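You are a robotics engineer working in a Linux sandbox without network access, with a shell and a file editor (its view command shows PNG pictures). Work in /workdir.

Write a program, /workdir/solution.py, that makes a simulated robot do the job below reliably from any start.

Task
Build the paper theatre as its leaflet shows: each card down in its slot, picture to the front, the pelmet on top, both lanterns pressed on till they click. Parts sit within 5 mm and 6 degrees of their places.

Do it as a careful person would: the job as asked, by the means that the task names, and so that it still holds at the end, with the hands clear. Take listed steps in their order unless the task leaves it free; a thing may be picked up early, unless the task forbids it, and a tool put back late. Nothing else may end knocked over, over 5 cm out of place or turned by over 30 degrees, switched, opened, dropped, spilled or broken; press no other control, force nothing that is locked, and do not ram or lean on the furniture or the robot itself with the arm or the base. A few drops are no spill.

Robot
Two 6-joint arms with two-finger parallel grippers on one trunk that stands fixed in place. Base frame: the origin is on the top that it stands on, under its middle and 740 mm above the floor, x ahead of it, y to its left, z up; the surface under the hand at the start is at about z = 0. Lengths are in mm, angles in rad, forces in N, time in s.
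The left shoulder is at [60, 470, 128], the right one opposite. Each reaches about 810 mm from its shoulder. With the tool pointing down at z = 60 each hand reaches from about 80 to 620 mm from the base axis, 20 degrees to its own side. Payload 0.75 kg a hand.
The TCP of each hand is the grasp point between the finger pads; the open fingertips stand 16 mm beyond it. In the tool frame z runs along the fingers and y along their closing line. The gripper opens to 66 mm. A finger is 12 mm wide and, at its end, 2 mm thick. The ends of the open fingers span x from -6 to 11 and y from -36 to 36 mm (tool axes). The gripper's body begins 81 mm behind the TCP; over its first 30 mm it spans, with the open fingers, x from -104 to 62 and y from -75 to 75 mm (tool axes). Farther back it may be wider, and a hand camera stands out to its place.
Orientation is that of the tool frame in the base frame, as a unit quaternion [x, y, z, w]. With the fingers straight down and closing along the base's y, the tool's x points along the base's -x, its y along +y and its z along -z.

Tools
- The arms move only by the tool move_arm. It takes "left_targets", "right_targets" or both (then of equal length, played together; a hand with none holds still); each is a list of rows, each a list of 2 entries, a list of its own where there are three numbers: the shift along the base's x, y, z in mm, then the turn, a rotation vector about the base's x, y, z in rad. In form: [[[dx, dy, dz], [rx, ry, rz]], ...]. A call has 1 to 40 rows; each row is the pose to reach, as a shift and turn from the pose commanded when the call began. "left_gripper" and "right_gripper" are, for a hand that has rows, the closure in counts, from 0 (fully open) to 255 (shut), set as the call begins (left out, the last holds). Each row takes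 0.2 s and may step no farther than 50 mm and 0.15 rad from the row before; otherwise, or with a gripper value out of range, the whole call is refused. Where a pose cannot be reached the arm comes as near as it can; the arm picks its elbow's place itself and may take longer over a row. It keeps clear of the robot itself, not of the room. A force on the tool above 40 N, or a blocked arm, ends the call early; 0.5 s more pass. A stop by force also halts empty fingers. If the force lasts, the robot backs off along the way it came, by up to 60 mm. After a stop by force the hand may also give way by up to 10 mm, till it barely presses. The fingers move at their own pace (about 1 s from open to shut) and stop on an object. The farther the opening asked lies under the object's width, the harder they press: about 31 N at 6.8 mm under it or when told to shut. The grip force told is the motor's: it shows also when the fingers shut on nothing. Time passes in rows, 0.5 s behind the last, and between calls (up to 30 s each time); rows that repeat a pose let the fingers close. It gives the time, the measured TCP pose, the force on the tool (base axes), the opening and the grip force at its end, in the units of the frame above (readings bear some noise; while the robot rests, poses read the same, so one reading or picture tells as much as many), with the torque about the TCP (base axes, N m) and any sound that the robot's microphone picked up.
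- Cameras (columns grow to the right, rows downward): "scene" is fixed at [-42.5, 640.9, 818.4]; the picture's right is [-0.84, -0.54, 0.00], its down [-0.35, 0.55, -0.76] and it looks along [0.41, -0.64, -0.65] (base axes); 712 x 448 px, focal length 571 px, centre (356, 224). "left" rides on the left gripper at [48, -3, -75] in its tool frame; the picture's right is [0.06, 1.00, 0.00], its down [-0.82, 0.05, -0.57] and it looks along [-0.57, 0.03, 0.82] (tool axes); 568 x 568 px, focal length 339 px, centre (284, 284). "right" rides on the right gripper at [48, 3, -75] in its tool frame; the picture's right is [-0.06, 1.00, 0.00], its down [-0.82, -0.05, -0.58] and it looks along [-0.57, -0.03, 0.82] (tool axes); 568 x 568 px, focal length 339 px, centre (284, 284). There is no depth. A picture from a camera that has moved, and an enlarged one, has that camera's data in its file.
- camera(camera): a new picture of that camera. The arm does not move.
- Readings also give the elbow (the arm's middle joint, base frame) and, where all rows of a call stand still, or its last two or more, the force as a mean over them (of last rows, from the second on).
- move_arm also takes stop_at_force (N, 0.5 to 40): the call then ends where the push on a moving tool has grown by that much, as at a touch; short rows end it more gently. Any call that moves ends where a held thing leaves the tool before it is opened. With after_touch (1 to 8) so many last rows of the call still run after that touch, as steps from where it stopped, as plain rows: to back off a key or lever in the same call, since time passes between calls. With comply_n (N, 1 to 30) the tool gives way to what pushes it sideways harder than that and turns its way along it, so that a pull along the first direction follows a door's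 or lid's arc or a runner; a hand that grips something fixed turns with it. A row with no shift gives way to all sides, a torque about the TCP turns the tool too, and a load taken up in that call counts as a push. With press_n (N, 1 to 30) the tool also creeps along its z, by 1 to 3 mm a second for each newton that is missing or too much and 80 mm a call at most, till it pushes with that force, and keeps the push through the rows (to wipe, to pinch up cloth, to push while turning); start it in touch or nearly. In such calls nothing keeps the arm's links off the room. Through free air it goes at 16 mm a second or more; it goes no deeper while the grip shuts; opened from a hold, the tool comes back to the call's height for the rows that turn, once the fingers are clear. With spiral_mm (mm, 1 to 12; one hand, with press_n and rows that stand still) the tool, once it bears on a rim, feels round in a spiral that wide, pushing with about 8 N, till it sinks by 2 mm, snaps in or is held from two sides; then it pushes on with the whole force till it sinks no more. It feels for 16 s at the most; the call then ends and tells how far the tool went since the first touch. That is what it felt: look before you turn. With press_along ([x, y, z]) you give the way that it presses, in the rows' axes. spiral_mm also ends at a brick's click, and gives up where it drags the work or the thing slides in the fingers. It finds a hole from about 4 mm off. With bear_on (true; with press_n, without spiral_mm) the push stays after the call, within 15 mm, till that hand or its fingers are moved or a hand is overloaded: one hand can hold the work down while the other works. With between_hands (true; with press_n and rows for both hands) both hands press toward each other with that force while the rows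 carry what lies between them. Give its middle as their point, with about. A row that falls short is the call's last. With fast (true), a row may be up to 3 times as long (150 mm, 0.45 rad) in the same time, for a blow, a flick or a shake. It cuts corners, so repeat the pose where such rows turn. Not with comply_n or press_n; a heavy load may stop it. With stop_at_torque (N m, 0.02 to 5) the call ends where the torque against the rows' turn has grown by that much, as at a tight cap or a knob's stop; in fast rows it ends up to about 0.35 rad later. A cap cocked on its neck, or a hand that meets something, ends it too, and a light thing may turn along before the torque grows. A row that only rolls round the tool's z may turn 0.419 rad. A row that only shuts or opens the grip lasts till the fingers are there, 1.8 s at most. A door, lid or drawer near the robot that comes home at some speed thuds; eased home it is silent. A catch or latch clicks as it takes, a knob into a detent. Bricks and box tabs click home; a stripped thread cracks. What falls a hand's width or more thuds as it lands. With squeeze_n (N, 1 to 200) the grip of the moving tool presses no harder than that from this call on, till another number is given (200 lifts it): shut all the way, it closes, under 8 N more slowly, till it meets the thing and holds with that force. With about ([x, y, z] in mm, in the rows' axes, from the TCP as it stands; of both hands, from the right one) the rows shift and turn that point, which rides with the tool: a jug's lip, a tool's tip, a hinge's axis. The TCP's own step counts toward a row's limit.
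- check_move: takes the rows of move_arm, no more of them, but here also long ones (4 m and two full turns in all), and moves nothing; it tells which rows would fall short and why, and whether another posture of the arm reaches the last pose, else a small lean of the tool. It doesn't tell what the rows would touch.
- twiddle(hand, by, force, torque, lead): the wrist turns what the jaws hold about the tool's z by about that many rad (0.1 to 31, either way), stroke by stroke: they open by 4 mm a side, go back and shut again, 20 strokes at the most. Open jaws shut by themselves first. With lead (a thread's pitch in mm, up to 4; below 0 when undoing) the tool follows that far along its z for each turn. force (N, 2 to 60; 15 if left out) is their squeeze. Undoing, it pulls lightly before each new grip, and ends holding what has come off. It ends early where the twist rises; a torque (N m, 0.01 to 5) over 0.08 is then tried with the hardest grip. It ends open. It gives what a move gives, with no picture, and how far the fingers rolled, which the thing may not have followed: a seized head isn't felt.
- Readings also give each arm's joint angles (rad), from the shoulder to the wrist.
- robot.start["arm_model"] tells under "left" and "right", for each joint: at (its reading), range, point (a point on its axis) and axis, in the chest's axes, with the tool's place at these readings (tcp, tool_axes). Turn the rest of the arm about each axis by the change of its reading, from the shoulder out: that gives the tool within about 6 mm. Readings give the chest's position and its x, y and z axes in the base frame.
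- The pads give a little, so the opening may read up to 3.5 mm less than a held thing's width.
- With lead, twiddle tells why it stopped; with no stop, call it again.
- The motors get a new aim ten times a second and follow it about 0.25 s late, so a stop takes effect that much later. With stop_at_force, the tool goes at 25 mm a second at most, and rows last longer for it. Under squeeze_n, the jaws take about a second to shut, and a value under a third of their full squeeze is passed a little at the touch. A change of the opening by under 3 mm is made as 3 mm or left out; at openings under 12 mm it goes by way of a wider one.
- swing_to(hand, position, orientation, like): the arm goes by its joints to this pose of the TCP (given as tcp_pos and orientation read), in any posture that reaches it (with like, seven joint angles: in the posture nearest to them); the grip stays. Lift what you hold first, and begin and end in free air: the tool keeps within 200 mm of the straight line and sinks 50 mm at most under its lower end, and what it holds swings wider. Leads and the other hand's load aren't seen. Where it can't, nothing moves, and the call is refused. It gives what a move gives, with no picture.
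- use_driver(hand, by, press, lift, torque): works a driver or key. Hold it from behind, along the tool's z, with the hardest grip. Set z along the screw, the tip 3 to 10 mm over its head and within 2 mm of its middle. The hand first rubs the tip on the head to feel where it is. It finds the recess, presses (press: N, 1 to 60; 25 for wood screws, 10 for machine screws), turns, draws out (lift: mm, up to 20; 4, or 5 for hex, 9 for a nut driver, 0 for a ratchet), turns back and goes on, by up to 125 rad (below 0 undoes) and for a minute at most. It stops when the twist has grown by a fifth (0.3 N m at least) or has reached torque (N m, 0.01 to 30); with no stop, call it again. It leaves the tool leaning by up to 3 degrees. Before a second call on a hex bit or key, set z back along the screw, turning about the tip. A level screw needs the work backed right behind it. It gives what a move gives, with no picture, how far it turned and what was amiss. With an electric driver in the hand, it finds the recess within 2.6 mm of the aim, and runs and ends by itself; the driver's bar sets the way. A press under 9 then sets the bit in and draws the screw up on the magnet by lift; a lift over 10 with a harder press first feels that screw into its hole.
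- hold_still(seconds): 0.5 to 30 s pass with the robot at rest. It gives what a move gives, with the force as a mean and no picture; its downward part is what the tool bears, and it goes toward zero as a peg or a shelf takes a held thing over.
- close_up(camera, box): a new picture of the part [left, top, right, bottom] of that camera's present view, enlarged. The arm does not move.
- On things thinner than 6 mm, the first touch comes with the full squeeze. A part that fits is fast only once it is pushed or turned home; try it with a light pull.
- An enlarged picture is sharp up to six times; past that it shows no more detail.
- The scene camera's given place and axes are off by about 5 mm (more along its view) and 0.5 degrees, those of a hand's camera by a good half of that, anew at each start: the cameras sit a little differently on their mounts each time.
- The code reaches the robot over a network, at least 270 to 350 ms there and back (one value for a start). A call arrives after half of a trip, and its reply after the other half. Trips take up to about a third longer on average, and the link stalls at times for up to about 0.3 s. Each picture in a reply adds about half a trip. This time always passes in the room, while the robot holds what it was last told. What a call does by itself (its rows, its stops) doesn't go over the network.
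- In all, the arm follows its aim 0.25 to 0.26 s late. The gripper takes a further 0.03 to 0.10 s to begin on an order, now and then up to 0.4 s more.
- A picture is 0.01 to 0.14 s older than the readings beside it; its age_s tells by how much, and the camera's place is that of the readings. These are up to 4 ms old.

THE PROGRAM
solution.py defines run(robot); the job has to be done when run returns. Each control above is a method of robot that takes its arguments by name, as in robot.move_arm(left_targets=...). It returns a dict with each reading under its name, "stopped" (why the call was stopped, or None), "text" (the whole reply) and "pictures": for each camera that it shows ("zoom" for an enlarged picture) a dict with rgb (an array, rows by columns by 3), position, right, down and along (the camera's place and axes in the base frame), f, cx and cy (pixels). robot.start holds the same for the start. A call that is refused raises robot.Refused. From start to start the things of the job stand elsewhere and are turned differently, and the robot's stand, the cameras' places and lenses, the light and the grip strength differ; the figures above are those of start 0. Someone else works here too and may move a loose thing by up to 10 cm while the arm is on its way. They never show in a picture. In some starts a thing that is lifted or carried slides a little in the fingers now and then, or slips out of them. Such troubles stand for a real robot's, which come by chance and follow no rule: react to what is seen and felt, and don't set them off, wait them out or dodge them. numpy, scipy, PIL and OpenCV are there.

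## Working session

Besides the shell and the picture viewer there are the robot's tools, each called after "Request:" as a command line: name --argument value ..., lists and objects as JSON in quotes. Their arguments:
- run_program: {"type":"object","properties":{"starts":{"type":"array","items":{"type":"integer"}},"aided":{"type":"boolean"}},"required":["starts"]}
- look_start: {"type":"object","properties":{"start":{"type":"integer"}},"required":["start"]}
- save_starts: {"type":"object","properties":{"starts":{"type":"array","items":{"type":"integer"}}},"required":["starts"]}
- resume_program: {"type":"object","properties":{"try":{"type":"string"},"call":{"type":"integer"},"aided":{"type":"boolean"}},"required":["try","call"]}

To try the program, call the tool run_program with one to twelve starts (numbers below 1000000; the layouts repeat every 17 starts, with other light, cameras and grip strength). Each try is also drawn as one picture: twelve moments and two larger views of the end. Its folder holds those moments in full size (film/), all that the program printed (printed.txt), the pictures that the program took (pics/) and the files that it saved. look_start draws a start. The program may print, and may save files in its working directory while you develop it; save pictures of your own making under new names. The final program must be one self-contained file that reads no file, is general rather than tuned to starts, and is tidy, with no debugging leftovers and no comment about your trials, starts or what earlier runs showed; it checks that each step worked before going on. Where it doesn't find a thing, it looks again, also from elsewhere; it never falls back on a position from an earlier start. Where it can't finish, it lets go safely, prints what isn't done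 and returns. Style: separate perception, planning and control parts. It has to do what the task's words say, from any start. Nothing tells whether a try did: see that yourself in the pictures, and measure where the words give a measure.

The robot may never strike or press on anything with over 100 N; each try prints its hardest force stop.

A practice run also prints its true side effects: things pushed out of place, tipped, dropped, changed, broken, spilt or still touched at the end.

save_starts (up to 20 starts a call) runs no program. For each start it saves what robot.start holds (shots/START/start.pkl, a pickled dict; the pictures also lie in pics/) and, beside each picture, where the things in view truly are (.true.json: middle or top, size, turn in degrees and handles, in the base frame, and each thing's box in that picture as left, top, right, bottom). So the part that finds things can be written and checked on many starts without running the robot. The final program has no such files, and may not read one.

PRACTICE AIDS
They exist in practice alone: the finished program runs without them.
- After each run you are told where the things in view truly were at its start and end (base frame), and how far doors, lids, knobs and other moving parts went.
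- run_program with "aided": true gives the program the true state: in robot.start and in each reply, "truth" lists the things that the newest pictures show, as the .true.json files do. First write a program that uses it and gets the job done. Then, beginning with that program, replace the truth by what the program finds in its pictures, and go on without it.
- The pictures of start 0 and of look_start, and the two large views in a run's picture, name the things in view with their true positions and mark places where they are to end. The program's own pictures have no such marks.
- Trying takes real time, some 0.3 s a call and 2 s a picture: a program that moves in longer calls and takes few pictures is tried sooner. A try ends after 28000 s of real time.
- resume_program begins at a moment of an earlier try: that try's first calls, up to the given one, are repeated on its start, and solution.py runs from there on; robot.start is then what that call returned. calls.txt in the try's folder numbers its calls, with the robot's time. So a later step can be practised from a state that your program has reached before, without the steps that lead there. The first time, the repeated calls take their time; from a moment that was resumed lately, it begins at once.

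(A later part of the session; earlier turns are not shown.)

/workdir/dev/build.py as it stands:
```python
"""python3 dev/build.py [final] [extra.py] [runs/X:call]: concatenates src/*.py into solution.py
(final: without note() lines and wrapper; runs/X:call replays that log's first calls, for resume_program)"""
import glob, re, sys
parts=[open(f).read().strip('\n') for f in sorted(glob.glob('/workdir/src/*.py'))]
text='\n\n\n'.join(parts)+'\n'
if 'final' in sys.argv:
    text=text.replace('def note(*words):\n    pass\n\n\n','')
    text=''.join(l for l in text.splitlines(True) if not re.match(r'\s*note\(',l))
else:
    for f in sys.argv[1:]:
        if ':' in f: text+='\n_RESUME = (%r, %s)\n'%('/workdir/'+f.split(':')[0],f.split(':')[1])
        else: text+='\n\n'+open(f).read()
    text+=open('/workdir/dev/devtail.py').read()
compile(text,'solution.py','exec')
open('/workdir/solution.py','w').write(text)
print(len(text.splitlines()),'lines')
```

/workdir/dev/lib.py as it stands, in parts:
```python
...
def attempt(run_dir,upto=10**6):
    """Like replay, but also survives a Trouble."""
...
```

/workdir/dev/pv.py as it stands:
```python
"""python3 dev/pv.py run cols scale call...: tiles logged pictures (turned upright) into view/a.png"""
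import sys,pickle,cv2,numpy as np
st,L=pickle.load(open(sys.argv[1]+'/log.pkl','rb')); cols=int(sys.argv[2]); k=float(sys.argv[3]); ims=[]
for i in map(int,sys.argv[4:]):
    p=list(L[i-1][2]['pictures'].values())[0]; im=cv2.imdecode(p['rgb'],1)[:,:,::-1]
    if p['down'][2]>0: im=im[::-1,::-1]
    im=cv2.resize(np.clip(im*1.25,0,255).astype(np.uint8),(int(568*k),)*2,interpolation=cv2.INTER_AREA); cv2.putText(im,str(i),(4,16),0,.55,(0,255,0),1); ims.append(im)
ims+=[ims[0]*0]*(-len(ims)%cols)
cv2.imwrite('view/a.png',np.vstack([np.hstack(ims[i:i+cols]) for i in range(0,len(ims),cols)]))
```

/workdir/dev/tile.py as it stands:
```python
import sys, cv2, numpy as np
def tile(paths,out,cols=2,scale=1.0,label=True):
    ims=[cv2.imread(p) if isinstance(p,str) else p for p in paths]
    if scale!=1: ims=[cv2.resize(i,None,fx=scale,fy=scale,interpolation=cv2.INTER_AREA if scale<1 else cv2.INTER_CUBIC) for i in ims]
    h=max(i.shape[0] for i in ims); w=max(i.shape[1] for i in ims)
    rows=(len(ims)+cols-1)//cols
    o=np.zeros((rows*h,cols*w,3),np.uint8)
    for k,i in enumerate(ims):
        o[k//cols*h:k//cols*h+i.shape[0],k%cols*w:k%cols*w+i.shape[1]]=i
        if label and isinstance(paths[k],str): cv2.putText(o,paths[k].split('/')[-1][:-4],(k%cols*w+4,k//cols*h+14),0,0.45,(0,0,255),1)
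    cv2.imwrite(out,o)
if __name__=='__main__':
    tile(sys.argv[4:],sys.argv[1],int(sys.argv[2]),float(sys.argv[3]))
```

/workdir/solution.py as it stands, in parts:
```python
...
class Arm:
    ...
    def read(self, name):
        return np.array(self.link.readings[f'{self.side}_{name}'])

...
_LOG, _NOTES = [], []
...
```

```bash
cd /workdir && ls runs | tail -12; cat > dev/undefined.py <<'EOF'
"""Names that are used but never defined, and defined but never used, in solution.py"""
import ast, builtins, sys, re, symtable
src=open(sys.argv[1] if len(sys.argv)>1 else '/workdir/solution.py').read(); tree=ast.parse(src)
top=symtable.symtable(src,'s','exec'); defined={s.get_name() for s in top.get_symbols() if s.is_assigned() or s.is_imported() or s.is_namespace()}
def walk(t):
    for s in t.get_symbols():
        if s.is_global() and s.is_referenced() and s.get_name() not in defined and not hasattr(builtins,s.get_name()): print('undefined',s.get_name(),'in',t.get_name())
        if t.get_type()=='function' and s.is_local() and not s.is_referenced() and s.get_name()!='_' and not s.get_name().startswith('.') and not any(s.get_name() in c.get_identifiers() for c in t.get_children()): print('unused local',s.get_name(),'in',t.get_name())
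    for c in t.get_children(): walk(c)
walk(top)
names=defined|{n.name for n in ast.walk(tree) if isinstance(n,ast.FunctionDef)}|{n.attr for n in ast.walk(tree) if isinstance(n,ast.Attribute) and isinstance(n.ctx,ast.Store)}
for n in sorted(names):
    if len(re.findall(r'\b'+n+r'\b',src))<2 and not n.startswith('__'): print('unused',n)
print('longest line',max(map(len,src.splitlines())),sum(len(l)>120 for l in src.splitlines()),'over 120')
EOF
python3 dev/build.py final && python3 dev/undefined.py; python3 dev/build.py
cat > /tmp/r.py <<'EOF'
exec(open('/workdir/dev/lib.py').read())
d=sorted(glob.glob('runs/024*'))[0]
b=attempt(d,60); print('\n'.join(n[:150] for n in _NOTES[-25:]))
EOF
python3 /tmp/r.py
```

```text
023_start1
023_start14
023_start15
023_start4
024_start14
024_start15
024_start2
024_start4
024_start5
024_start6
025_start4
026_start4
1999 lines
unused local eye in seen_from
unused local margin in seen_from
unused local x in on_face
unused local x in slot_rim
unused local y in slot_rim
unused local half in slot_rim
unused local opening in finger_edges
unused local tool in finger_solids
unused local opening in finger_solids
unused local values in misses
unused local yaw_deg in planar_guesses
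unused local heights in planar_guesses
unused local point in floor_at
unused local without in solids
unused local skin in swept
unused local step in swept
unused local ceiling in route
unused local merit in vantages
unused local room in clearings
unused local others in clearings
unused local self in rows_between
unused local origin in send
unused local at in nudge
unused local without in hiders
unused local misfits in calibrate
unused local view in find_racks
unused local before in enter
unused local taken in spot_lantern
unused local self in attempt
unused run
longest line 133 13 over 120
2109 lines
^^^^^^^^^^^^^^^^^^^^^^^^^^^^^^^^^^^^^^^^^^^^^^^^^^^^^^^^^^^^^^^
  File "/workdir/src/h_control.py", line 121, in drive
    reply = self.send(aims + aims[-1:] * rest, **options)
  File "/workdir/src/h_control.py", line 97, in send
    reply = self.link.call('move_arm', **{f'{self.side}_targets': targets}, **options)
  File "/workdir/src/h_control.py", line 18, in call
    reply = getattr(self.robot, name)(**arguments)
  File "<string>", line 47, in call
AssertionError: (58, 'camera', 'move_arm')

[18] calibrate right [ 287.78 -101.32   22.  ] [3.24 3.07 0.82 1.95 1.54 3.28 0.96]
[33] calibrate left [ 286.55 -120.58   22.  ] [3.89 4.98 3.57 5.65 5.69 3.33 4.16]
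[35] rack 0 [300.46 137.38  16.57] 0.87
[38] rack 1 [ 312.2  -339.02   16.12] 0.82
[40]   lantern [ 272.76 -340.52   24.  ] [-1.   -0.04  0.  ] -0.09
[40]   lantern [ 237.72 -375.95   23.  ] [0. 0. 1.] 0.75
[40]   lantern [ 272.96 -364.55   24.  ] [-1.    0.08  0.  ] -0.40
[40]   lantern [ 230.37 -314.63   24.  ] [-0.28  0.96  0.  ] 0.69
[40]   lantern [ 285.89 -337.72   24.  ] [0.01 1.   0.  ] -0.36
[40]   lantern [ 271.76 -314.44   24.  ] [-0.98 -0.18  0.  ] -0.41
[40] plan lantern right tilt 0.00 56.00
[44]   sighted [-0.64  0.03  0.  ] 0.92
[46]     lower [-1.14 -0.51 25.96] 0.00 [3.2 0.3 7.8]
[47]     lower [-0.63 -0.49 22.55] 0.00 [0.7 3.1 7.9]
[48]     lower [-0.16 -0.24 19.72] 0.18 [2.1 0.7 8.2]
[49]     lower [ 0.41 -0.18 16.7 ] 0.15 [ 2.4 -0.5  8.3]
[50]     lower [-0.16  0.27 13.77] 0.00 [ 3.1 -0.5  7.8]
[51]     lower [-0.16  0.08 10.65] 0.00 [0.8 0.7 8.8]
[52]     lower [-0.38 -0.37  7.72] 0.00 [2.  0.8 7.3]
[53]     lower [-0.01 -0.23  4.79] 0.07 [1.7 0.6 8.1]
[54]     lower [0.56 0.21 1.96] 0.25 [2.4 0.3 8.7]
[55]     lower [ 0.66  0.03 -1.57] 0.00 [2.9 1.3 8.7]
[56] gripped 14.80 [-0.12  0.33  2.07  0.58 -0.41  0.15]
[57] REPLAY DIFFERS [ 0.43  6.32 99.92  0.   -0.01 -0.01]
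[58] FAULT the right arm did not get where it was sent 
```

Request:
run_program --starts '[0,2,3,4,5,6]'

```text
start 0: the program ran to its end; ended at 1554 s after 894 calls; force stops 0; side effects: none; picture: runs/027_start0/film.png
truly, at the start (base frame, mm): flower bed card middle [234.0, 128.0, 21.0], turned -90.0 degrees; goose card middle [284.0, 58.0, 37.0], turned -90.0 degrees; owl card middle [284.0, 198.0, 40.0], turned -90.0 degrees; cake card middle [284.0, 128.0, 45.0], turned -90.0 degrees; hills card middle [339.0, 128.0, 37.0], turned -90.0 degrees; night sky card middle [406.0, 128.0, 69.0], turned -90.0 degrees; blossom tree card middle [338.0, -278.0, 57.0], turned -90.0 degrees; blossom tree card middle [341.0, -418.0, 57.0], turned -90.0 degrees; fir tree card middle [338.0, -348.0, 60.0], turned -90.0 degrees; fir tree card middle [403.0, -423.0, 60.0], turned -90.0 degrees; curtain card middle [402.0, -350.0, 71.0], turned -90.0 degrees; curtain card middle [406.0, -265.0, 71.0], turned -90.0 degrees; red pelmet middle [284.0, -348.0, 25.0], turned -90.0 degrees; yellow lantern middle [250.0, -316.0, 27.0], turned -82.0 degrees; yellow lantern middle [245.0, -402.0, 24.0], turned 172.0 degrees; spacer strip middle [362.0, 450.0, 15.0], turned -90.0 degrees
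truly, at the end (base frame, mm): flower bed card middle [239.0, -118.0, 27.0], turned -103.0 degrees; goose card middle [269.0, -99.0, 43.0], turned -103.0 degrees; owl card middle [258.0, -148.0, 46.0], turned -103.0 degrees; cake card middle [287.0, -129.0, 51.0], turned -102.0 degrees; hills card middle [309.0, -134.0, 43.0], turned -103.0 degrees; night sky card middle [336.0, -140.0, 75.0], turned -103.0 degrees; blossom tree card middle [278.0, -55.0, 63.0], turned -103.0 degrees; blossom tree card middle [246.0, -191.0, 63.0], turned -103.0 degrees; fir tree card middle [296.0, -80.0, 66.0], turned -103.0 degrees; fir tree card middle [276.0, -178.0, 66.0], turned -103.0 degrees; curtain card middle [233.0, -44.0, 77.0], turned -102.0 degrees; curtain card middle [198.0, -191.0, 78.0], turned -103.0 degrees; red pelmet middle [210.0, -126.0, 159.0], turned -103.0 degrees; yellow lantern middle [224.0, -80.0, 33.0], turned -1.0 degrees; yellow lantern middle [209.0, -146.0, 33.0], turned 135.0 degrees; theatre stage middle [275.0, -126.0, 15.0], turned -103.0 degrees
Stopped: the pelmet is no longer in its slot. Not done: pelmet.

start 2: the program ran to its end; ended at 427 s after 152 calls; force stops 0; side effects: none; picture: runs/027_start2/film.png
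truly, at the start (base frame, mm): flower bed card middle [234.0, 178.0, 21.0], turned -90.0 degrees; goose card middle [284.0, 108.0, 37.0], turned -90.0 degrees; owl card middle [284.0, 248.0, 40.0], turned -90.0 degrees; cake card middle [284.0, 178.0, 45.0], turned -90.0 degrees; hills card middle [339.0, 178.0, 37.0], turned -90.0 degrees; night sky card middle [406.0, 178.0, 69.0], turned -90.0 degrees; blossom tree card middle [338.0, -228.0, 57.0], turned -90.0 degrees; blossom tree card middle [341.0, -368.0, 57.0], turned -90.0 degrees; fir tree card middle [338.0, -298.0, 60.0], turned -90.0 degrees; fir tree card middle [403.0, -373.0, 60.0], turned -90.0 degrees; curtain card middle [402.0, -300.0, 71.0], turned -90.0 degrees; curtain card middle [406.0, -215.0, 71.0], turned -90.0 degrees; red pelmet middle [284.0, -298.0, 25.0], turned -90.0 degrees; yellow lantern middle [223.0, -253.0, 24.0], turned -69.0 degrees; yellow lantern middle [234.0, -376.0, 27.0], turned -82.0 degrees; theatre stage middle [299.0, -60.0, 15.0], turned -90.0 degrees
truly, at the end (base frame, mm): goose card middle [284.0, 108.0, 37.0], turned -90.0 degrees; owl card middle [284.0, 248.0, 40.0], turned -90.0 degrees; cake card middle [284.0, 178.0, 45.0], turned -90.0 degrees; hills card middle [339.0, 178.0, 37.0], turned -90.0 degrees; night sky card middle [406.0, 178.0, 69.0], turned -90.0 degrees; blossom tree card middle [338.0, -228.0, 57.0], turned -90.0 degrees; blossom tree card middle [341.0, -368.0, 57.0], turned -90.0 degrees; fir tree card middle [338.0, -298.0, 60.0], turned -90.0 degrees; fir tree card middle [403.0, -373.0, 60.0], turned -90.0 degrees; curtain card middle [402.0, -300.0, 71.0], turned -90.0 degrees; curtain card middle [406.0, -215.0, 71.0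], turned -90.0 degrees; red pelmet middle [284.0, -298.0, 25.0], turned -90.0 degrees; yellow lantern middle [223.0, -253.0, 24.0], turned -69.0 degrees; yellow lantern middle [239.0, -26.0, 33.0], turned -15.0 degrees; theatre stage middle [299.0, -60.0, 15.0], turned -90.0 degrees; theatre leaflet middle [541.0, -75.0, 133.0], turned -88.0 degrees
Stopped: a lantern is not where it was. Not done: lantern, flower bed, goose, owl, cake, hills, fir tree, fir tree, blossom tree, blossom tree, night sky, left curtain, right curtain, pelmet.

start 3: the program ran to its end; ended at 1784 s after 1007 calls; force stops 0; side effects: none; picture: runs/027_start3/film.png
truly, at the start (base frame, mm): flower bed card middle [184.0, 128.0, 21.0], turned -90.0 degrees; goose card middle [234.0, 58.0, 37.0], turned -90.0 degrees; owl card middle [234.0, 198.0, 40.0], turned -90.0 degrees; cake card middle [234.0, 128.0, 45.0], turned -90.0 degrees; hills card middle [289.0, 128.0, 37.0], turned -90.0 degrees; night sky card middle [356.0, 128.0, 69.0], turned -90.0 degrees; blossom tree card middle [288.0, -278.0, 57.0], turned -90.0 degrees; blossom tree card middle [291.0, -418.0, 57.0], turned -90.0 degrees; fir tree card middle [288.0, -348.0, 60.0], turned -90.0 degrees; fir tree card middle [353.0, -423.0, 60.0], turned -90.0 degrees; curtain card middle [352.0, -350.0, 71.0], turned -90.0 degrees; curtain card middle [356.0, -265.0, 71.0], turned -90.0 degrees; red pelmet middle [234.0, -348.0, 25.0], turned -90.0 degrees; yellow lantern middle [190.0, -290.0, 27.0], turned -98.0 degrees; yellow lantern middle [193.0, -354.0, 27.0], turned -86.0 degrees; theatre stage middle [249.0, -110.0, 15.0], turned -90.0 degrees
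truly, at the end (base frame, mm): flower bed card middle [210.0, -109.0, 27.0], turned -89.0 degrees; goose card middle [234.0, -84.0, 43.0], turned -90.0 degrees; owl card middle [234.0, -134.0, 46.0], turned -89.0 degrees; cake card middle [258.0, -109.0, 51.0], turned -90.0 degrees; hills card middle [282.0, -108.0, 43.0], turned -90.0 degrees; night sky card middle [309.0, -109.0, 75.0], turned -90.0 degrees; blossom tree card middle [234.0, -39.0, 63.0], turned -90.0 degrees; blossom tree card middle [235.0, -179.0, 63.0], turned -90.0 degrees; fir tree card middle [256.0, -59.0, 66.0], turned -90.0 degrees; fir tree card middle [258.0, -159.0, 66.0], turned -90.0 degrees; curtain card middle [180.0, -17.0, 82.0], turned -91.0 degrees; curtain card middle [184.0, -185.0, 77.0], turned -90.0 degrees; red pelmet middle [234.0, -343.0, 37.0], turned -89.0 degrees; yellow lantern middle [186.0, -143.0, 33.0], turned -64.0 degrees; yellow lantern middle [186.0, -75.0, 33.0], turned -25.0 degrees; paper rosette middle [174.0, 315.0, 11.0], turned -90.0 degrees
Stopped: the stage has been moved. Not done: pelmet.

start 4: the program ran to its end; ended at 1870 s after 1080 calls; force stops 0; side effects: none; picture: runs/027_start4/film.png
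truly, at the start (base frame, mm): flower bed card middle [184.0, 78.0, 21.0], turned -90.0 degrees; goose card middle [234.0, 8.0, 37.0], turned -90.0 degrees; owl card middle [234.0, 148.0, 40.0], turned -90.0 degrees; cake card middle [234.0, 78.0, 45.0], turned -90.0 degrees; hills card middle [289.0, 78.0, 37.0], turned -90.0 degrees; night sky card middle [356.0, 78.0, 69.0], turned -90.0 degrees; blossom tree card middle [288.0, -328.0, 57.0], turned -90.0 degrees; blossom tree card middle [291.0, -468.0, 57.0], turned -90.0 degrees; fir tree card middle [288.0, -398.0, 60.0], turned -90.0 degrees; fir tree card middle [353.0, -473.0, 60.0], turned -90.0 degrees; curtain card middle [352.0, -400.0, 71.0], turned -90.0 degrees; curtain card middle [356.0, -315.0, 71.0], turned -90.0 degrees; red pelmet middle [234.0, -398.0, 25.0], turned -90.0 degrees; yellow lantern middle [187.0, -350.0, 27.0], turned -111.0 degrees; yellow lantern middle [188.0, -436.0, 24.0], turned 177.0 degrees; album leaflet middle [563.0, 500.0, 133.0], turned -90.0 degrees
truly, at the end (base frame, mm): flower bed card middle [213.0, -157.0, 27.0], turned -89.0 degrees; goose card middle [237.0, -133.0, 43.0], turned -89.0 degrees; owl card middle [237.0, -183.0, 46.0], turned -89.0 degrees; cake card middle [261.0, -158.0, 51.0], turned -89.0 degrees; hills card middle [285.0, -157.0, 43.0], turned -89.0 degrees; night sky card middle [311.0, -157.0, 75.0], turned -89.0 degrees; blossom tree card middle [236.0, -88.0, 63.0], turned -89.0 degrees; blossom tree card middle [238.0, -227.0, 63.0], turned -90.0 degrees; fir tree card middle [260.0, -107.0, 66.0], turned -90.0 degrees; fir tree card middle [261.0, -207.0, 66.0], turned -89.0 degrees; curtain card middle [187.0, -82.0,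 77.0], turned -90.0 degrees; curtain card middle [187.0, -233.0, 77.0], turned -90.0 degrees; red pelmet middle [184.0, -158.0, 153.0], turned -90.0 degrees; yellow lantern middle [188.0, -124.0, 33.0], turned -50.0 degrees; yellow lantern middle [189.0, -192.0, 33.0], turned 150.0 degrees; theatre stage middle [249.0, -157.0, 15.0], turned -89.0 degrees
Stopped: the pelmet does not stay in its place. Not done: pelmet.

start 5: the program ran to its end; ended at 955 s after 507 calls; force stops 0; side effects: none; picture: runs/027_start5/film.png
truly, at the start (base frame, mm): flower bed card middle [184.0, 178.0, 21.0], turned -90.0 degrees; goose card middle [234.0, 108.0, 37.0], turned -90.0 degrees; cake card middle [234.0, 178.0, 45.0], turned -90.0 degrees; hills card middle [289.0, 178.0, 37.0], turned -90.0 degrees; night sky card middle [356.0, 178.0, 69.0], turned -90.0 degrees; blossom tree card middle [288.0, -228.0, 57.0], turned -90.0 degrees; blossom tree card middle [291.0, -368.0, 57.0], turned -90.0 degrees; fir tree card middle [288.0, -298.0, 60.0], turned -90.0 degrees; fir tree card middle [353.0, -373.0, 60.0], turned -90.0 degrees; curtain card middle [352.0, -300.0, 71.0], turned -90.0 degrees; curtain card middle [356.0, -215.0, 71.0], turned -90.0 degrees; red pelmet middle [234.0, -298.0, 25.0], turned -90.0 degrees; yellow lantern middle [190.0, -292.0, 27.0], turned -97.0 degrees; yellow lantern middle [194.0, -351.0, 27.0], turned -102.0 degrees; theatre stage middle [249.0, -60.0, 15.0], turned -90.0 degrees; theatre leaflet middle [533.0, -123.0, 133.0], turned -98.0 degrees
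truly, at the end (base frame, mm): flower bed card middle [213.0, -60.0, 27.0], turned -90.0 degrees; goose card middle [237.0, -34.0, 43.0], turned -90.0 degrees; owl card middle [237.0, -85.0, 46.0], turned -90.0 degrees; cake card middle [261.0, -60.0, 51.0], turned -91.0 degrees; hills card middle [285.0, -60.0, 43.0], turned -90.0 degrees; night sky card middle [354.0, 179.0, 69.0], turned -90.0 degrees; blossom tree card middle [237.0, 10.0, 63.0], turned -89.0 degrees; blossom tree card middle [237.0, -130.0, 63.0], turned -89.0 degrees; fir tree card middle [261.0, -10.0, 66.0], turned -89.0 degrees; fir tree card middle [261.0, -110.0, 66.0], turned -90.0 degrees; curtain card middle [352.0, -300.0, 71.0], turned -90.0 degrees; curtain card middle [356.0, -215.0, 71.0], turned -90.0 degrees; red pelmet middle [234.0, -298.0, 25.0], turned -90.0 degrees; yellow lantern middle [189.0, -26.0, 33.0], turned -63.0 degrees; yellow lantern middle [189.0, -94.0, 33.0], turned -44.0 degrees; theatre stage middle [249.0, -60.0, 15.0], turned -90.0 degrees
Stopped: the stage is nowhere in sight. Not done: night sky, left curtain, right curtain, pelmet.

start 6: the program ran to its end; ended at 1439 s after 818 calls; force stops 0; side effects: none; picture: runs/027_start6/film.png
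truly, at the start (base frame, mm): flower bed card middle [234.0, 78.0, 21.0], turned -90.0 degrees; goose card middle [284.0, 8.0, 37.0], turned -90.0 degrees; owl card middle [284.0, 148.0, 40.0], turned -90.0 degrees; cake card middle [284.0, 78.0, 45.0], turned -90.0 degrees; hills card middle [339.0, 78.0, 37.0], turned -90.0 degrees; night sky card middle [406.0, 78.0, 69.0], turned -90.0 degrees; blossom tree card middle [338.0, -328.0, 57.0], turned -90.0 degrees; blossom tree card middle [341.0, -468.0, 57.0], turned -90.0 degrees; fir tree card middle [338.0, -398.0, 60.0], turned -90.0 degrees; fir tree card middle [403.0, -473.0, 60.0], turned -90.0 degrees; curtain card middle [402.0, -400.0, 71.0], turned -90.0 degrees; curtain card middle [406.0, -315.0, 71.0], turned -90.0 degrees; red pelmet middle [284.0, -398.0, 25.0], turned -90.0 degrees; yellow lantern middle [236.0, -361.0, 27.0], turned -95.0 degrees; yellow lantern middle [241.0, -460.0, 27.0], turned -109.0 degrees; spacer strip middle [362.0, 450.0, 15.0], turned -90.0 degrees
truly, at the end (base frame, mm): flower bed card middle [260.0, -162.0, 27.0], turned -91.0 degrees; goose card middle [286.0, -138.0, 43.0], turned -91.0 degrees; owl card middle [283.0, -188.0, 46.0], turned -91.0 degrees; cake card middle [309.0, -164.0, 51.0], turned -91.0 degrees; hills card middle [332.0, -164.0, 43.0], turned -91.0 degrees; night sky card middle [358.0, -165.0, 75.0], turned -91.0 degrees; blossom tree card middle [285.0, -94.0, 63.0], turned -91.0 degrees; blossom tree card middle [282.0, -233.0, 63.0], turned -91.0 degrees; fir tree card middle [311.0, -114.0, 66.0], turned -91.0 degrees; fir tree card middle [307.0, -214.0, 66.0], turned -91.0 degrees; curtain card middle [240.0, -86.0, 77.0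], turned -91.0 degrees; curtain card middle [234.0, -238.0, 77.0], turned -91.0 degrees; red pelmet middle [251.0, -217.0, 43.0], turned -91.0 degrees; yellow lantern middle [237.0, -128.0, 33.0], turned -37.0 degrees; yellow lantern middle [235.0, -196.0, 33.0], turned -8.0 degrees; spacer strip middle [362.0, 450.0, 15.0], turned -90.0 degrees
Stopped: the pelmet is no longer in its slot. Not done: pelmet.
```

```bash
cd /workdir; for s in 0 2 3 4 5 6; do echo "== $s"; grep -E "FAULT|GIVE|again" runs/027_start$s/notes.txt | cut -c1-170; done; echo; grep -v "lower\|trim" runs/027_start2/notes.txt | tail -50 | cut -c1-160
```

```text
== 0
[794] FAULT the pelmet does not stay in its place 
[801] again pelmet 0.89
[878] FAULT the stage has been moved 
[891] again pelmet 0.30
[894] again pelmet 0.21
[894] GIVE UP recent call last):
    self.find_card_again(card)
  File "solution.py", line 1954, in find_card_again
== 2
[86] FAULT a lantern is not where it was 
[94] FAULT a lantern is not where it was 
[102] FAULT a lantern is not where it was 
[110] FAULT a lantern is not where it was 
[118] FAULT a lantern is not where it was 
[126] FAULT a lantern is not where it was 
[134] FAULT a lantern is not where it was 
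[142] FAULT a lantern is not where it was 
[150] FAULT a lantern is not where it was 
[152] GIVE UP ceback (most recent call last):
== 3
[880] FAULT the pelmet does not go in 
[899] again pelmet 0.56
[941] FAULT the stage has been moved 
[960] again pelmet 0.62
[985] FAULT the stage has been moved 
[1007] again pelmet 0.89
[1007] GIVE UP     raise fault
== 4
[319] FAULT something is in the way of taking the hills 
[326] again hills 1.00
[809] FAULT the pelmet does not stay in its place 
[817] again pelmet 0.92
[939] FAULT the pelmet does not stay in its place 
[947] again pelmet 0.56
[1072] FAULT the pelmet does not stay in its place 
[1080] again pelmet 0.98
[1080] GIVE UP et', lambda: self.fit_card(PelmetErrand, self.world.pelmet, PELMET_PLACE))])
== 5
[457] FAULT the stage has been moved 
[474] again night sky 0.98
[491] FAULT the stage is not seen 
[507] GIVE UP l last):
    self.find_stage_again()
  File "solution.py", line 1946, in find_stage_again
== 6
[808] FAULT the pelmet is not where it was 
[815] again pelmet 0.36
[818] again pelmet 0.31
[818] GIVE UP recent call last):
    self.find_card_again(card)
  File "solution.py", line 1954, in find_card_again

[115] righting [ 163.01 -156.62    2.07] [-0.   -0.26  0.97]
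[118]   sighted [ -6.83   3.06 -16.  ] 0.95
[118] FAULT a lantern is not where it was 
[123]   lantern [ 204.09 -249.99   24.  ] [ 1.   -0.01  0.  ] 0.87
[123]   lantern [ 282.17 -296.31   24.  ] [-0.15 -0.99  0.  ] -0.41
[123]   lantern [ 388.52 -222.62   24.  ] [-0.85  0.52  0.  ] 0.21
[123] plan lantern right tilt 25.00 0.00
[123] righting [ 163.01 -155.47    3.38] [-0.   -0.42  0.91]
[126]   sighted [ -3.79   2.54 -16.  ] 0.97
[126] FAULT a lantern is not where it was 
[131]   lantern [ 203.18 -250.34   24.  ] [1.   0.03 0.  ] 0.87
[131]   lantern [ 280.75 -296.21   24.  ] [-0.16 -0.99  0.  ] -0.40
[131]   lantern [ 387.99 -222.74   24.  ] [-0.87  0.49  0.  ] 0.21
[131] plan lantern right tilt 35.00 0.00
[131] righting [ 163.01 -156.62    2.07] [-0.   -0.26  0.97]
[134]   sighted [ -5.7    2.25 -16.  ] 0.97
[134] FAULT a lantern is not where it was 
[139]   lantern [ 204.58 -249.72   24.  ] [1.   0.03 0.  ] 0.87
[139]   lantern [ 281.36 -297.73   24.  ] [-0.16 -0.99  0.  ] -0.40
[139]   lantern [ 386.92 -222.56   24.  ] [-0.87  0.5   0.  ] 0.19
[139] plan lantern right tilt 25.00 0.00
[139] righting [ 163.01 -155.47    3.38] [-0.   -0.42  0.91]
[142]   sighted [ -4.23   1.99 -16.  ] 0.97
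[142] FAULT a lantern is not where it was 
[147]   lantern [ 203.84 -250.17   24.  ] [1.   0.03 0.  ] 0.86
[147]   lantern [ 281.67 -297.41   24.  ] [-0.16 -0.99  0.  ] -0.40
[147]   lantern [ 387.72 -222.28   24.  ] [-0.88  0.48  0.  ] 0.22
[147] plan lantern right tilt 35.00 0.00
[147] righting [ 163.01 -156.62    2.07] [-0.   -0.26  0.97]
[150]   sighted [ -6.6    2.48 -16.  ] 0.97
[150] FAULT a lantern is not where it was 
[152] GIVE UP ceback (most recent call last):
  File "solution.py", line 2022, in build
    left[0][1]()
    ~~~~~~~~~~^^
  File "solution.py", line 1999, in fit_lantern
    raise fault
  File "solution.py", line 1981, in attempt
    return handling.carry_out()
           ~~~~~~~~~~~~~~~~~~^^
  File "solution.py", line 1606, in carry_out
    self.take()
    ~~~~~~~~~^^
  File "solution.py", line 1564, in take
    self.sight_lantern()
    ~~~~~~~~~~~~~~~~~~^^
  File "solution.py", line 1545, in sight_lantern
    raise Trouble('a lantern is not where it was')
<run_path>.Trouble: a lantern is not where it was
```

View /workdir/runs/027_start4/film.png

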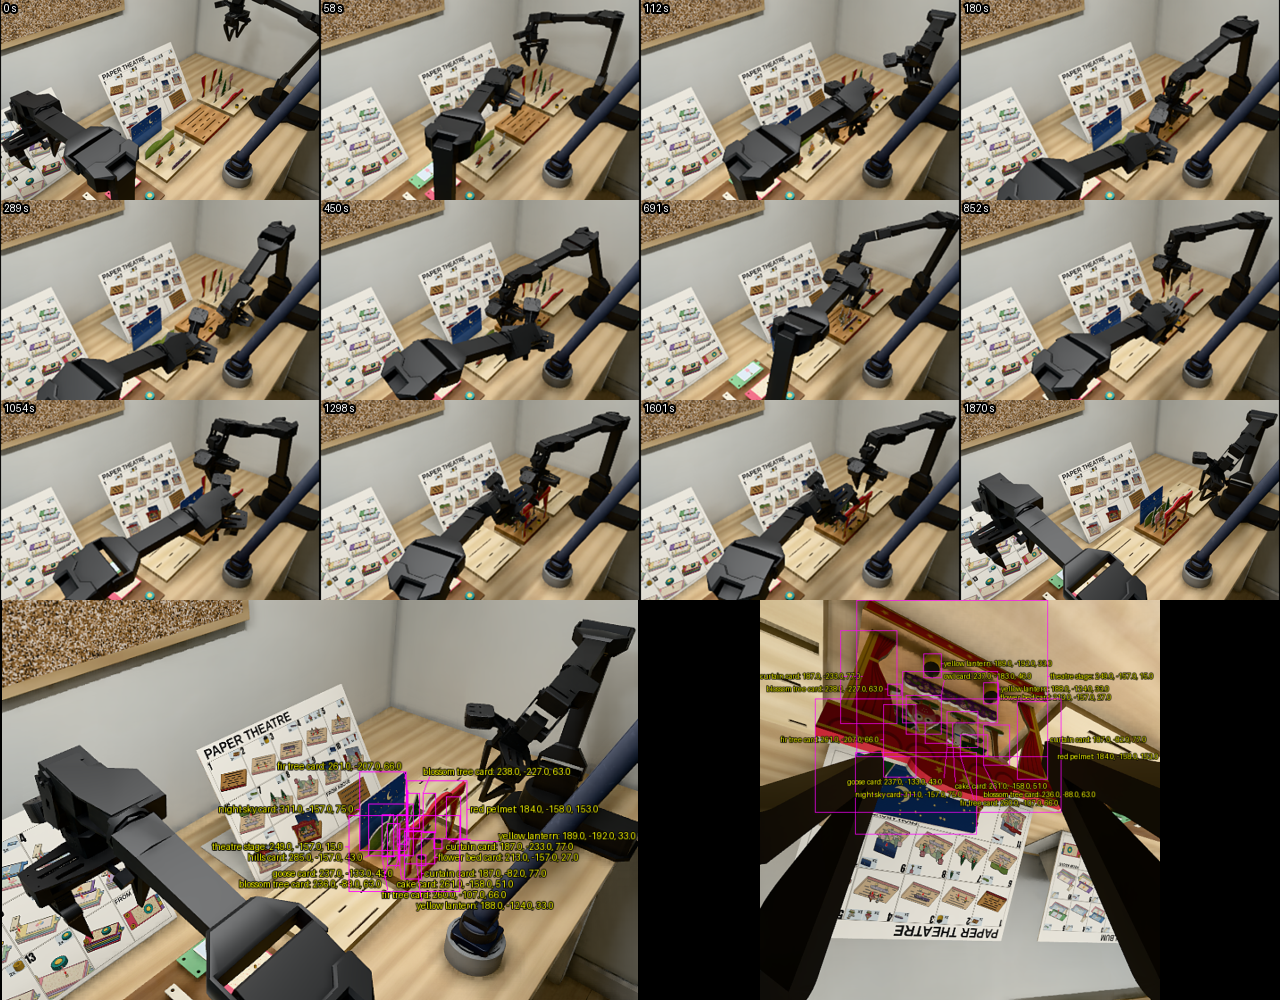

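```bash
cd /workdir && awk '/plan pelmet/{p=1} p' runs/027_start4/notes.txt | grep -v "lower\|trim\|stage \|own" | cut -c1-130 | head -90
```

```text
[693] plan pelmet right tilt 0.00 178.00
[708] gripped 10.10 [-0.04  0.3   0.67  0.56 -1.28  0.29]
[713]   tops [5.35 4.65]
[714]   plane [ 0.57 -0.29 -0.17] 0.60 279
[719]   held [ 0.   -1.27  0.73 -0.29  0.    0.  ] 0.98
[720] AT [-0.25 -0.24  5.73] [ 0.3   0.1  -0.14]
[725]   held [ 0.    0.82 -0.07  0.06 -0.    0.  ] 0.95
[725]   home [ 0.36  1.04  4.39 -0.09  0.03  0.06]
[730]   held [ 0.   -0.34  0.88 -0.73 -0.   -0.  ] 0.93
[730]   home [-0.64 -1.01  1.31 -0.19 -0.23 -0.44]
[733]   tops [-0.23 -0.65]
[737]   tops [5.31 5.42]
[740] placed pelmet [ 6.05 -0.68  0.24 -0.07  2.1   0.03] 0.99
[740]   home [ 6.05 -0.68  0.24 -0.07  2.1   0.03]
[757] gripped 10.10 [ 0.3   0.31  2.75 -1.32  0.46  0.37]
[762]   tops [5.33 5.26]
[765] placed pelmet [ 6.02 -0.53  0.36 -0.12  1.94 -0.04] 0.99
[765]   home [ 6.02 -0.53  0.36 -0.12  1.94 -0.04]
[783] gripped 9.90 [ 0.19 -0.21  2.31 -1.59  0.73  0.39]
[788]   tops [5.36 5.36]
[791] placed pelmet [ 6.04 -0.6   0.28 -0.07  1.86 -0.04] 0.98
[791]   home [ 6.04 -0.6   0.28 -0.07  1.86 -0.04]
[809] gripped 10.10 [ 0.36 -0.27  2.95 -0.85  0.36  0.11]
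[809] FAULT the pelmet does not stay in its place 
[817] again pelmet 0.92
[817] plan pelmet right tilt 0.00 207.80
[834] gripped 10.10 [-0.23  0.57  0.24 -0.96  0.46  0.31]
[839]   tops [-0.21 -0.4 ]
[840]   plane [0.3  0.58 0.09] 0.58 276
[845]   held [ 0.    1.07  0.71 -0.1   0.   -0.  ] 0.91
[847] AT [0.26 0.05 6.44] [-0.32  0.13  0.11]
[853]   held [ 0.    0.01  0.55 -0.17  0.    0.  ] 0.93
[853]   home [-0.31 -0.57  5.62  0.71 -0.37 -0.28]
[857]   held [ 0.    0.07 -0.45 -0.01 -0.    0.  ] 0.93
[857]   home [ 0.79  2.08  0.8   0.05 -0.11  0.28]
[860]   tops [1.02 2.07]
[863]   tops [0.49 1.55]
[866]   tops [-0.65  0.3 ]
[870]   tops [-6.04 -4.85]
[873] placed pelmet [-5.29  0.13 -0.23 -0.05 -3.03  0.17] 0.96
[873]   home [-5.29  0.13 -0.23 -0.05 -3.03  0.17]
[889] gripped 10.10 [-0.85  0.51 -0.22 -1.19  0.54  0.56]
[894]   tops [-5.81 -5.89]
[897] placed pelmet [-5.52  0.16 -0.24 -0.06 -3.18 -0.08] 0.97
[897]   home [-5.52  0.16 -0.24 -0.06 -3.18 -0.08]
[914] gripped 10.10 [-0.07 -0.08  0.98 -1.76  0.65  0.42]
[919]   tops [-4.47 -5.61]
[922] placed pelmet [-5.03 -0.02 -0.18 -0.11 -2.98 -0.5 ] 0.97
[922]   home [-5.03 -0.02 -0.18 -0.11 -2.98 -0.5 ]
[939] gripped 10.10 [-0.06 -0.23  1.64 -1.14  0.48  0.77]
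[939] FAULT the pelmet does not stay in its place 
[947] again pelmet 0.56
[947] plan pelmet right tilt 0.00 207.80
[964] gripped 10.10 [-0.18 -0.21  0.1  -1.12  0.6   0.46]
[969]   tops [ 0.53 -0.21]
[970]   plane [0.34 0.39 0.03] 0.59 273
[975]   held [ 0.    3.12  0.19  0.17  0.   -0.  ] 0.98
[976] AT [-0.08  0.04  6.3 ] [-0.12  0.02 -0.06]
[982]   held [ 0.    1.16  1.35 -0.2   0.   -0.  ] 0.94
[982]   home [-0.35  0.18  5.59  0.4  -0.19 -0.2 ]
[988]   held [ 0.   -0.32 -0.7  -0.98  0.   -0.  ] 0.94
[988]   home [ 0.83  1.36  0.79 -0.02 -0.17 -0.38]
[991]   tops [1.56 0.71]
[994]   tops [1.2  0.15]
[997]   tops [ 0.64 -0.34]
[1001]   tops [-5.7  -6.28]
[1004] placed pelmet [-5.66 -0.81 -0.03  0.06 -3.26 -0.23] 0.96
[1004]   home [-5.66 -0.81 -0.03  0.06 -3.26 -0.23]
[1021] gripped 10.10 [-0.5   0.59  1.9  -1.33  0.52  0.63]
[1026]   tops [-4.49 -5.57]
[1029] placed pelmet [-4.97 -0.87  0.   -0.   -3.04 -0.48] 0.97
[1029]   home [-4.97 -0.87  0.   -0.   -3.04 -0.48]
[1046] gripped 10.10 [ 0.18  0.07  1.18 -1.17  0.39  0.65]
[1051]   tops [-3.57 -5.53]
[1054] placed pelmet [-4.48 -0.75 -0.28  0.04 -3.13 -0.76] 0.97
[1054]   home [-4.48 -0.75 -0.28  0.04 -3.13 -0.76]
[1072] gripped 9.90 [-0.43  0.78  2.11 -1.55  0.72  0.65]
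[1072] FAULT the pelmet does not stay in its place 
[1080] again pelmet 0.98
[1080] GIVE UP et', lambda: self.fit_card(PelmetErrand, self.world.pelmet, PELMET_PLACE))])
                          ~~~~~~~~~~~~~^^^^^^^^^^^^^^^^^^^^^^^^^^^^^^^^^^^^^^^^^^^^^^^
  File "solution.py", line 2008, in fit_card
    raise fault
  File "solution.py", line 1981, in attempt
    return handling.carry_out()
           ~~~~~~~~~~~~~~~~~~^^
  File "solution.py", line 1712, in carry_out
    return self.finish()
           ~~~~~~~~~~~^^
  File "solution.py", line 1778, in finish
```

```bash
cd /workdir && for s in 0 6; do echo == $s; awk '/plan pelmet/{p=1} p' runs/027_start$s/notes.txt | grep -v "lower\|trim\|own" | cut -c1-130 | head -48; done
```

```text
== 0
[658] plan pelmet right tilt 0.00 178.00
[674] gripped 10.20 [-1.65  0.73  1.69  0.14 -0.27 -0.38]
[678]   stage [-0.12  0.29  0.39 -0.09  0.01  0.16] 0.80 41
[679]   tops [-4.97 -1.11]
[680]   plane [-2.1  -1.99 -0.21] 0.44 405
[682]   stage [ 1.54 -0.8  -0.26  0.03 -0.03  0.09] 0.80 45
[685]   held [ 0.    2.39  2.31 -0.4   0.    0.  ] 0.67
[686] AT [-0.29 -0.    4.12] [ 0.29  0.04 -0.16]
[689]   held [ 0.   -1.22  0.32 -0.82  0.   -0.  ] 0.91
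[689]   home [ 0.23 -0.85 14.6  -0.47 -0.38  0.09]
[693]   stage [-1.66  0.41  0.38 -0.08  0.01 -0.16] 0.78 41
[694]   tops [-4.99 -1.35]
[695]   plane [ 0.43 -0.52  0.2 ] 0.47 241
[697]   stage [ 1.47 -0.41 -0.39  0.05 -0.03  0.22] 0.84 45
[700]   held [ 0.    0.27 -0.75  0.22 -0.    0.  ] 0.96
[702] AT [-0.15 -0.04  3.76] [ 0.16 -0.   -0.06]
[706]   held [-0.    0.39  0.1  -0.03  0.   -0.  ] 0.98
[706]   home [-0.18  0.13  5.45  0.05 -0.24 -0.05]
[712]   held [ 0.   -0.1   0.56 -1.16 -0.   -0.  ] 0.99
[712]   home [ 1.2   2.44  2.46 -0.25 -0.64 -0.16]
[714]   stage [-1.78  0.46  0.37 -0.08  0.01 -0.27] 0.83 41
[715]   tops [1.65 2.57]
[717]   stage [ 0.35  0.31  0.39 -0.09  0.01 -0.  ] 0.82 40
[718]   tops [0.3  1.02]
[720]   stage [-0.1   0.06  0.4  -0.09  0.01 -0.03] 0.82 40
[721]   tops [-0.39  0.36]
[724]   stage [ 0.01 -0.44  0.4  -0.08  0.01  0.  ] 0.82 40
[725]   tops [4.95 5.18]
[727]   stage [ 0.72 -0.26 -0.15  0.02 -0.02  0.02] 0.84 45
[728] placed pelmet [ 5.43 -0.61  0.87 -0.2   1.62 -0.14] 0.99
[728]   home [ 5.43 -0.61  0.87 -0.2   1.62 -0.14]
[744] gripped 10.20 [ 0.32  0.6   0.69 -0.99  0.54 -0.39]
[748]   stage [-0.59  0.32  0.38 -0.08  0.01  0.03] 0.83 41
[749]   tops [5.04 4.96]
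[751]   stage [ 0.97 -0.41 -0.5   0.09 -0.03  0.02] 0.87 45
[752] placed pelmet [ 5.36 -0.4   1.46 -0.28  1.56 -0.22] 0.99
[752]   home [ 5.36 -0.4   1.46 -0.28  1.56 -0.22]
[768] gripped 10.20 [ 0.14  0.84  1.01 -1.05  0.32 -0.16]
[774]   stage [-1.21  0.5   0.37 -0.08  0.01 -0.05] 0.82 40
[775]   tops [5.06 5.12]
[777]   stage [ 1.17 -0.2  -0.36  0.05 -0.02  0.07] 0.84 45
[778] placed pelmet [ 5.49 -0.43  1.2  -0.24  1.59 -0.23] 0.99
[778]   home [ 5.49 -0.43  1.2  -0.24  1.59 -0.23]
[794] gripped 9.90 [ 0.61 -0.29  1.31 -0.84  0.59 -0.11]
[794] FAULT the pelmet does not stay in its place 
[799]   stage [-1.95 -3.09 -0.02  0.01 -0.   -0.29] 0.77 39
[801] again pelmet 0.89
[801] plan pelmet right tilt 0.00 207.80
== 6
[716] plan pelmet right tilt 0.00 178.00
[732] gripped 10.20 [ 0.48  0.32  1.45 -0.2  -0.82 -0.74]
[736]   stage [-0.47 -0.45  0.26 -0.06 -0.   -0.06] 0.78 41
[737]   tops [-0.38 -0.54]
[738]   plane [ 0.7  -0.39 -0.54] 0.60 281
[740]   stage [ 2.24  0.77 -0.06 -0.01 -0.02  0.41] 0.84 45
[743]   held [-0.    7.59  3.78 -0.31  0.    0.  ] 0.62
[746] AT [-0.41 -0.38  4.71] [-0.15  0.47 -0.15]
[753]   held [ 0.   18.8   4.51  8.35  0.   -0.  ] 0.54
[753]   home [ 0.31 17.69  9.34  9.72 -0.99  0.17]
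[757]   stage [-2.17 -0.57  0.31 -0.07  0.   -0.5 ] 0.82 40
[758]   tops [-0.47  0.2 ]
[759]   plane [0.14 0.56 0.29] 0.47 321
[761]   stage [ 1.82  0.41 -0.16  0.03 -0.01  0.17] 0.84 45
[764]   held [ 0.   13.04  1.56  0.21 -0.   -0.  ] 0.47
[769] AT [-0.49 -0.33  6.15] [-0.26  0.77 -0.1 ]
[775]   held [-0.   14.79  1.61 -0.02 -0.   -0.  ] 0.46
[775]   home [-0.47 15.18  5.43  0.49 -0.82  0.36]
[779]   held [ 0.    2.44  0.41 -0.09  0.   -0.  ] 0.43
[779]   home [-0.06  1.05  1.11  0.05 -0.34 -0.04]
[781]   stage [-1.56 -0.58 -0.26  0.06 -0.01 -0.1 ] 0.83 41
[782]   tops [-0.3  -0.57]
[785]   stage [-2.95 -1.74  0.27 -0.05  0.01 -1.37] 0.82 40
[786]   tops [-0.21 -6.06]
[788]   stage [ 1.58  0.86  0.01 -0.01 -0.01  0.17] 0.91 44
[789] placed pelmet [-3.39  0.54 -1.6  -1.14 -0.99  0.11] 0.19
[808] gripped 0.00 [ 2.79 -3.94 -1.2  -1.05 -0.04 -0.72]
[808] FAULT the pelmet is not where it was 
[813]   stage [-0.65 -3.69 -0.02  0.01 -0.   -0.15] 0.84 38
[815] again pelmet 0.36
[818] again pelmet 0.31
[818] GIVE UP recent call last):
  File "solution.py", line 2022, in build
    left[0][1]()
    ~~~~~~~~~~^^
  File "solution.py", line 2015, in <lambda>
    + [('pelmet', lambda: self.fit_card(PelmetErrand, self.world.pelmet, PELMET_PLACE))])
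                          ~~~~~~~~~~~~~^^^^^^^^^^^^^^^^^^^^^^^^^^^^^^^^^^^^^^^^^^^^^^^
  File "solution.py", line 2007, in fit_card
    self.find_card_again(card)
    ~~~~~~~~~~~~~~~~~~~~^^^^^^
  File "solution.py", line 1954, in find_card_again
    raise Trouble(f'the {card.kind.name} is no longer in its slot')
<run_path>.Trouble: the pelmet is no longer in its slot
```

```bash
cd /workdir && echo == 3; awk '/plan left curtain/{p=1} p' runs/027_start3/notes.txt | grep -v "lower\|trim\|own" | cut -c1-110 | head -64; echo == 5;  awk '/plan night sky/{p=1} p' runs/027_start5/notes.txt | grep -v "lower\|trim" | cut -c1-130 | head -24; python3 dev/pv.py runs/027_start6 3 0.75 738 742 743 753 764 789
```

```text
== 3
[603] plan left curtain right tilt 0.00 174.00
[617] gripped 2.30 [-0.27 -0.16  0.23 -0.1  -0.86  0.02]
[620]   plane [-0.43 -0.12 -0.61] 0.62 178
[621]   stage [ 1.79 -1.58 -0.67 -0.06  0.01 -0.02] 0.87 84
[624]   held [ 0.   -2.5  -1.94 -0.06 -0.   -0.  ] 0.89
[630]     stroke [ 0.37  2.34 -2.21]
[631]     stroke [ -0.89  -3.78 -10.59]
[633]   held [-0.    3.76  1.72  2.11 -0.    0.  ] 0.96
[633]   home [-0.89 -0.16  2.84  2.27 -0.35  0.01]
[636] placed left curtain [-1.12  0.62  0.75  0.38 -2.21  0.1 ] 0.95
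[636]   home [-1.12  0.62  0.75  0.38 -2.21  0.1 ]
[636] plan right curtain right tilt 0.00 178.00
[651] gripped 2.10 [-0.9   0.83  1.99 -0.11 -0.1   0.34]
[654]   plane [-0.66 -0.23 -0.06] 0.54 213
[655]   stage [ 0.19  1.82 -0.47  0.07 -0.01  0.12] 0.82 56
[658]   held [ 0.   -7.64 -4.06 -0.32  0.    0.  ] 0.89
[666]   held [-0.   -6.26  0.96 -4.21 -0.    0.  ] 0.83
[666]   home [ 2.68 -3.59  8.21 -3.47 -0.42  0.11]
[669]   plane [-0.3  -0.03 -1.99] 0.44 214
[670]   stage [ 0.15  0.12 -0.55  0.1  -0.01  0.06] 0.82 56
[673]   held [-0.    7.41  3.12  3.75  0.   -0.  ] 0.56
[684]   held [ 0.   -3.55 -2.08 -2.37 -0.    0.  ] 0.84
[684]   home [ 1.25 -4.96 -2.7  -2.54 -0.09 -0.29]
[687] placed right curtain [-0.82  0.08  0.59  0.    0.22  0.85] 0.93
[687]   home [-0.82  0.08  0.59  0.    0.22  0.85]
[687] plan pelmet right tilt 0.00 178.00
[703] gripped 10.50 [ 0.04  0.47  2.25  0.17 -0.73  0.2 ]
[707]   stage [-0.05 -0.83 -0.53  0.12 -0.02  0.09] 0.71 42
[708]   tops [-5.85 -0.59]
[709]   plane [-0.17 -1.88 -0.03] 0.58 282
[711]   stage [ 0.14 -0.19 -0.82 -0.   -0.01 -0.12] 0.74 57
[714]   held [ 0.    3.24  2.45 -0.36 -0.   -0.  ] 0.84
[715] AT [0.26 1.15 6.12] [-0.21  0.12  0.26]
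[721]   held [-0.    1.11  0.06  3.23 -0.    0.  ] 0.91
[721]   home [ 0.45  0.07  9.51  4.5  -0.34 -0.17]
[725]   stage [-0.42  0.61 -0.44  0.09 -0.01  0.  ] 0.74 42
[726]   tops [-0.17 -0.59]
[727]   plane [-0.23  1.4  -0.2 ] 0.49 294
[729]   stage [ 0.16 -0.54 -0.68  0.02 -0.01 -0.04] 0.74 58
[732]   held [-0.   -1.7  -0.74 -0.36  0.    0.  ] 0.91
[733] AT [-0.09 -0.75  6.  ] [ 0.01 -0.06  0.17]
[738]   held [0.   0.43 0.62 2.85 0.   0.  ] 0.90
[738]   home [ 0.55  1.09  7.86  3.24 -0.3   0.03]
[742]   stage [-0.29  0.23 -0.42  0.09 -0.02  0.07] 0.69 42
[743]   tops [-5.72 -0.11]
[744]   plane [-0.03  0.14  0.06] 0.52 298
[746]   stage [ 0.77 -0.29 -0.6  -0.02 -0.03  0.01] 0.76 58
[749]   held [-0.    1.54  0.42  0.1   0.    0.  ] 0.90
[751] AT [ 0.53 -0.89  3.53] [ 0.11 -0.18 -0.06]
[754]   held [ 0.    0.5   0.64 -1.05 -0.   -0.  ] 0.90
[754]   home [ 0.51  0.01 15.31 -0.35 -0.2  -0.11]
[758]   stage [-0.39  0.45 -0.54  0.11 -0.02  0.07] 0.74 42
[759]   tops [-5.86 -0.86]
[760]   plane [-0.26  0.36 -0.12] 0.47 300
[762]   stage [ 0.51 -0.65 -0.78  0.03 -0.03 -0.11] 0.75 57
[765]   held [ 0.    1.23 -1.37  0.78  0.    0.  ] 0.60
[767] AT [1.22 0.26 4.11] [-0.17 -0.12  0.04]
[770]   held [ 0.   -2.47  1.21 -1.34 -0.   -0.  ] 0.81
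[770]   home [ 2.63 -0.87 15.16 -0.6  -0.18  0.03]
[774]   stage [-0.95  1.3  -0.2   0.04 -0.01  0.02] 0.64 42
[775]   tops [-5.33 -1.4 ]
[776]   plane [0.27 0.28 0.06] 0.52 297
[778]   stage [ 0.22 -0.99 -0.98  0.07 -0.   -0.09] 0.74 58
[781]   held [-0.   10.95  5.66  0.24 -0.   -0.  ] 0.61
== 5
[440] plan night sky left tilt 24.00 155.80
[453] gripped 2.00 [-0.88  0.15  1.9  -0.18 -0.79  0.6 ]
[456]   plane [ 0.7  -0.32  0.23] 0.55 340
[457]   stage [-1.73 -0.22  0.17 -0.02  0.01 -0.58] 0.42 36
[457]   stage [69.04 24.44 -1.88 -0.25 -0.07 -0.9 ] 0.47 76
[457] FAULT the stage has been moved 
[469]   stage [-2.09  3.85  0.33 -0.02 -0.04  0.11] 0.45 60
[469]   stage [-23.25 -24.6    0.08  -0.02  -0.01   1.38] 0.33 60
[472]   stage [-2.37  0.62  0.97  0.03 -0.02  0.4 ] 0.52 52
[474] again night sky 0.98
[474] plan night sky left tilt 24.00 155.80
[487] gripped 2.00 [-0.11  0.42  0.27 -0.16 -0.31  0.58]
[490]   plane [ 0.74 -0.37  0.34] 0.55 333
[491]   stage [-1.02 -1.85  0.12  0.02 -0.04 -0.61] 0.29 107
[491]   stage [ 52.88 -11.05  -0.06   0.05   0.06  -0.62] 0.44 107
[491] FAULT the stage is not seen 
[504]   stage [ 0.78  3.11  0.07  0.   -0.01 -0.13] 0.37 59
[504]   stage [-19.83 -25.08  -0.37   0.02  -0.02   0.7 ] 0.41 59
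[507]   stage [-2.81 -0.02 -0.73  0.   -0.03  0.38] 0.30 74
[507]   stage [176.28 -61.44  -0.03   0.     0.01  -8.12] 0.41 74
[507] GIVE UP l last):
  File "solution.py", line 2022, in build
    left[0][1]()
    ~~~~~~~~~~^^
```

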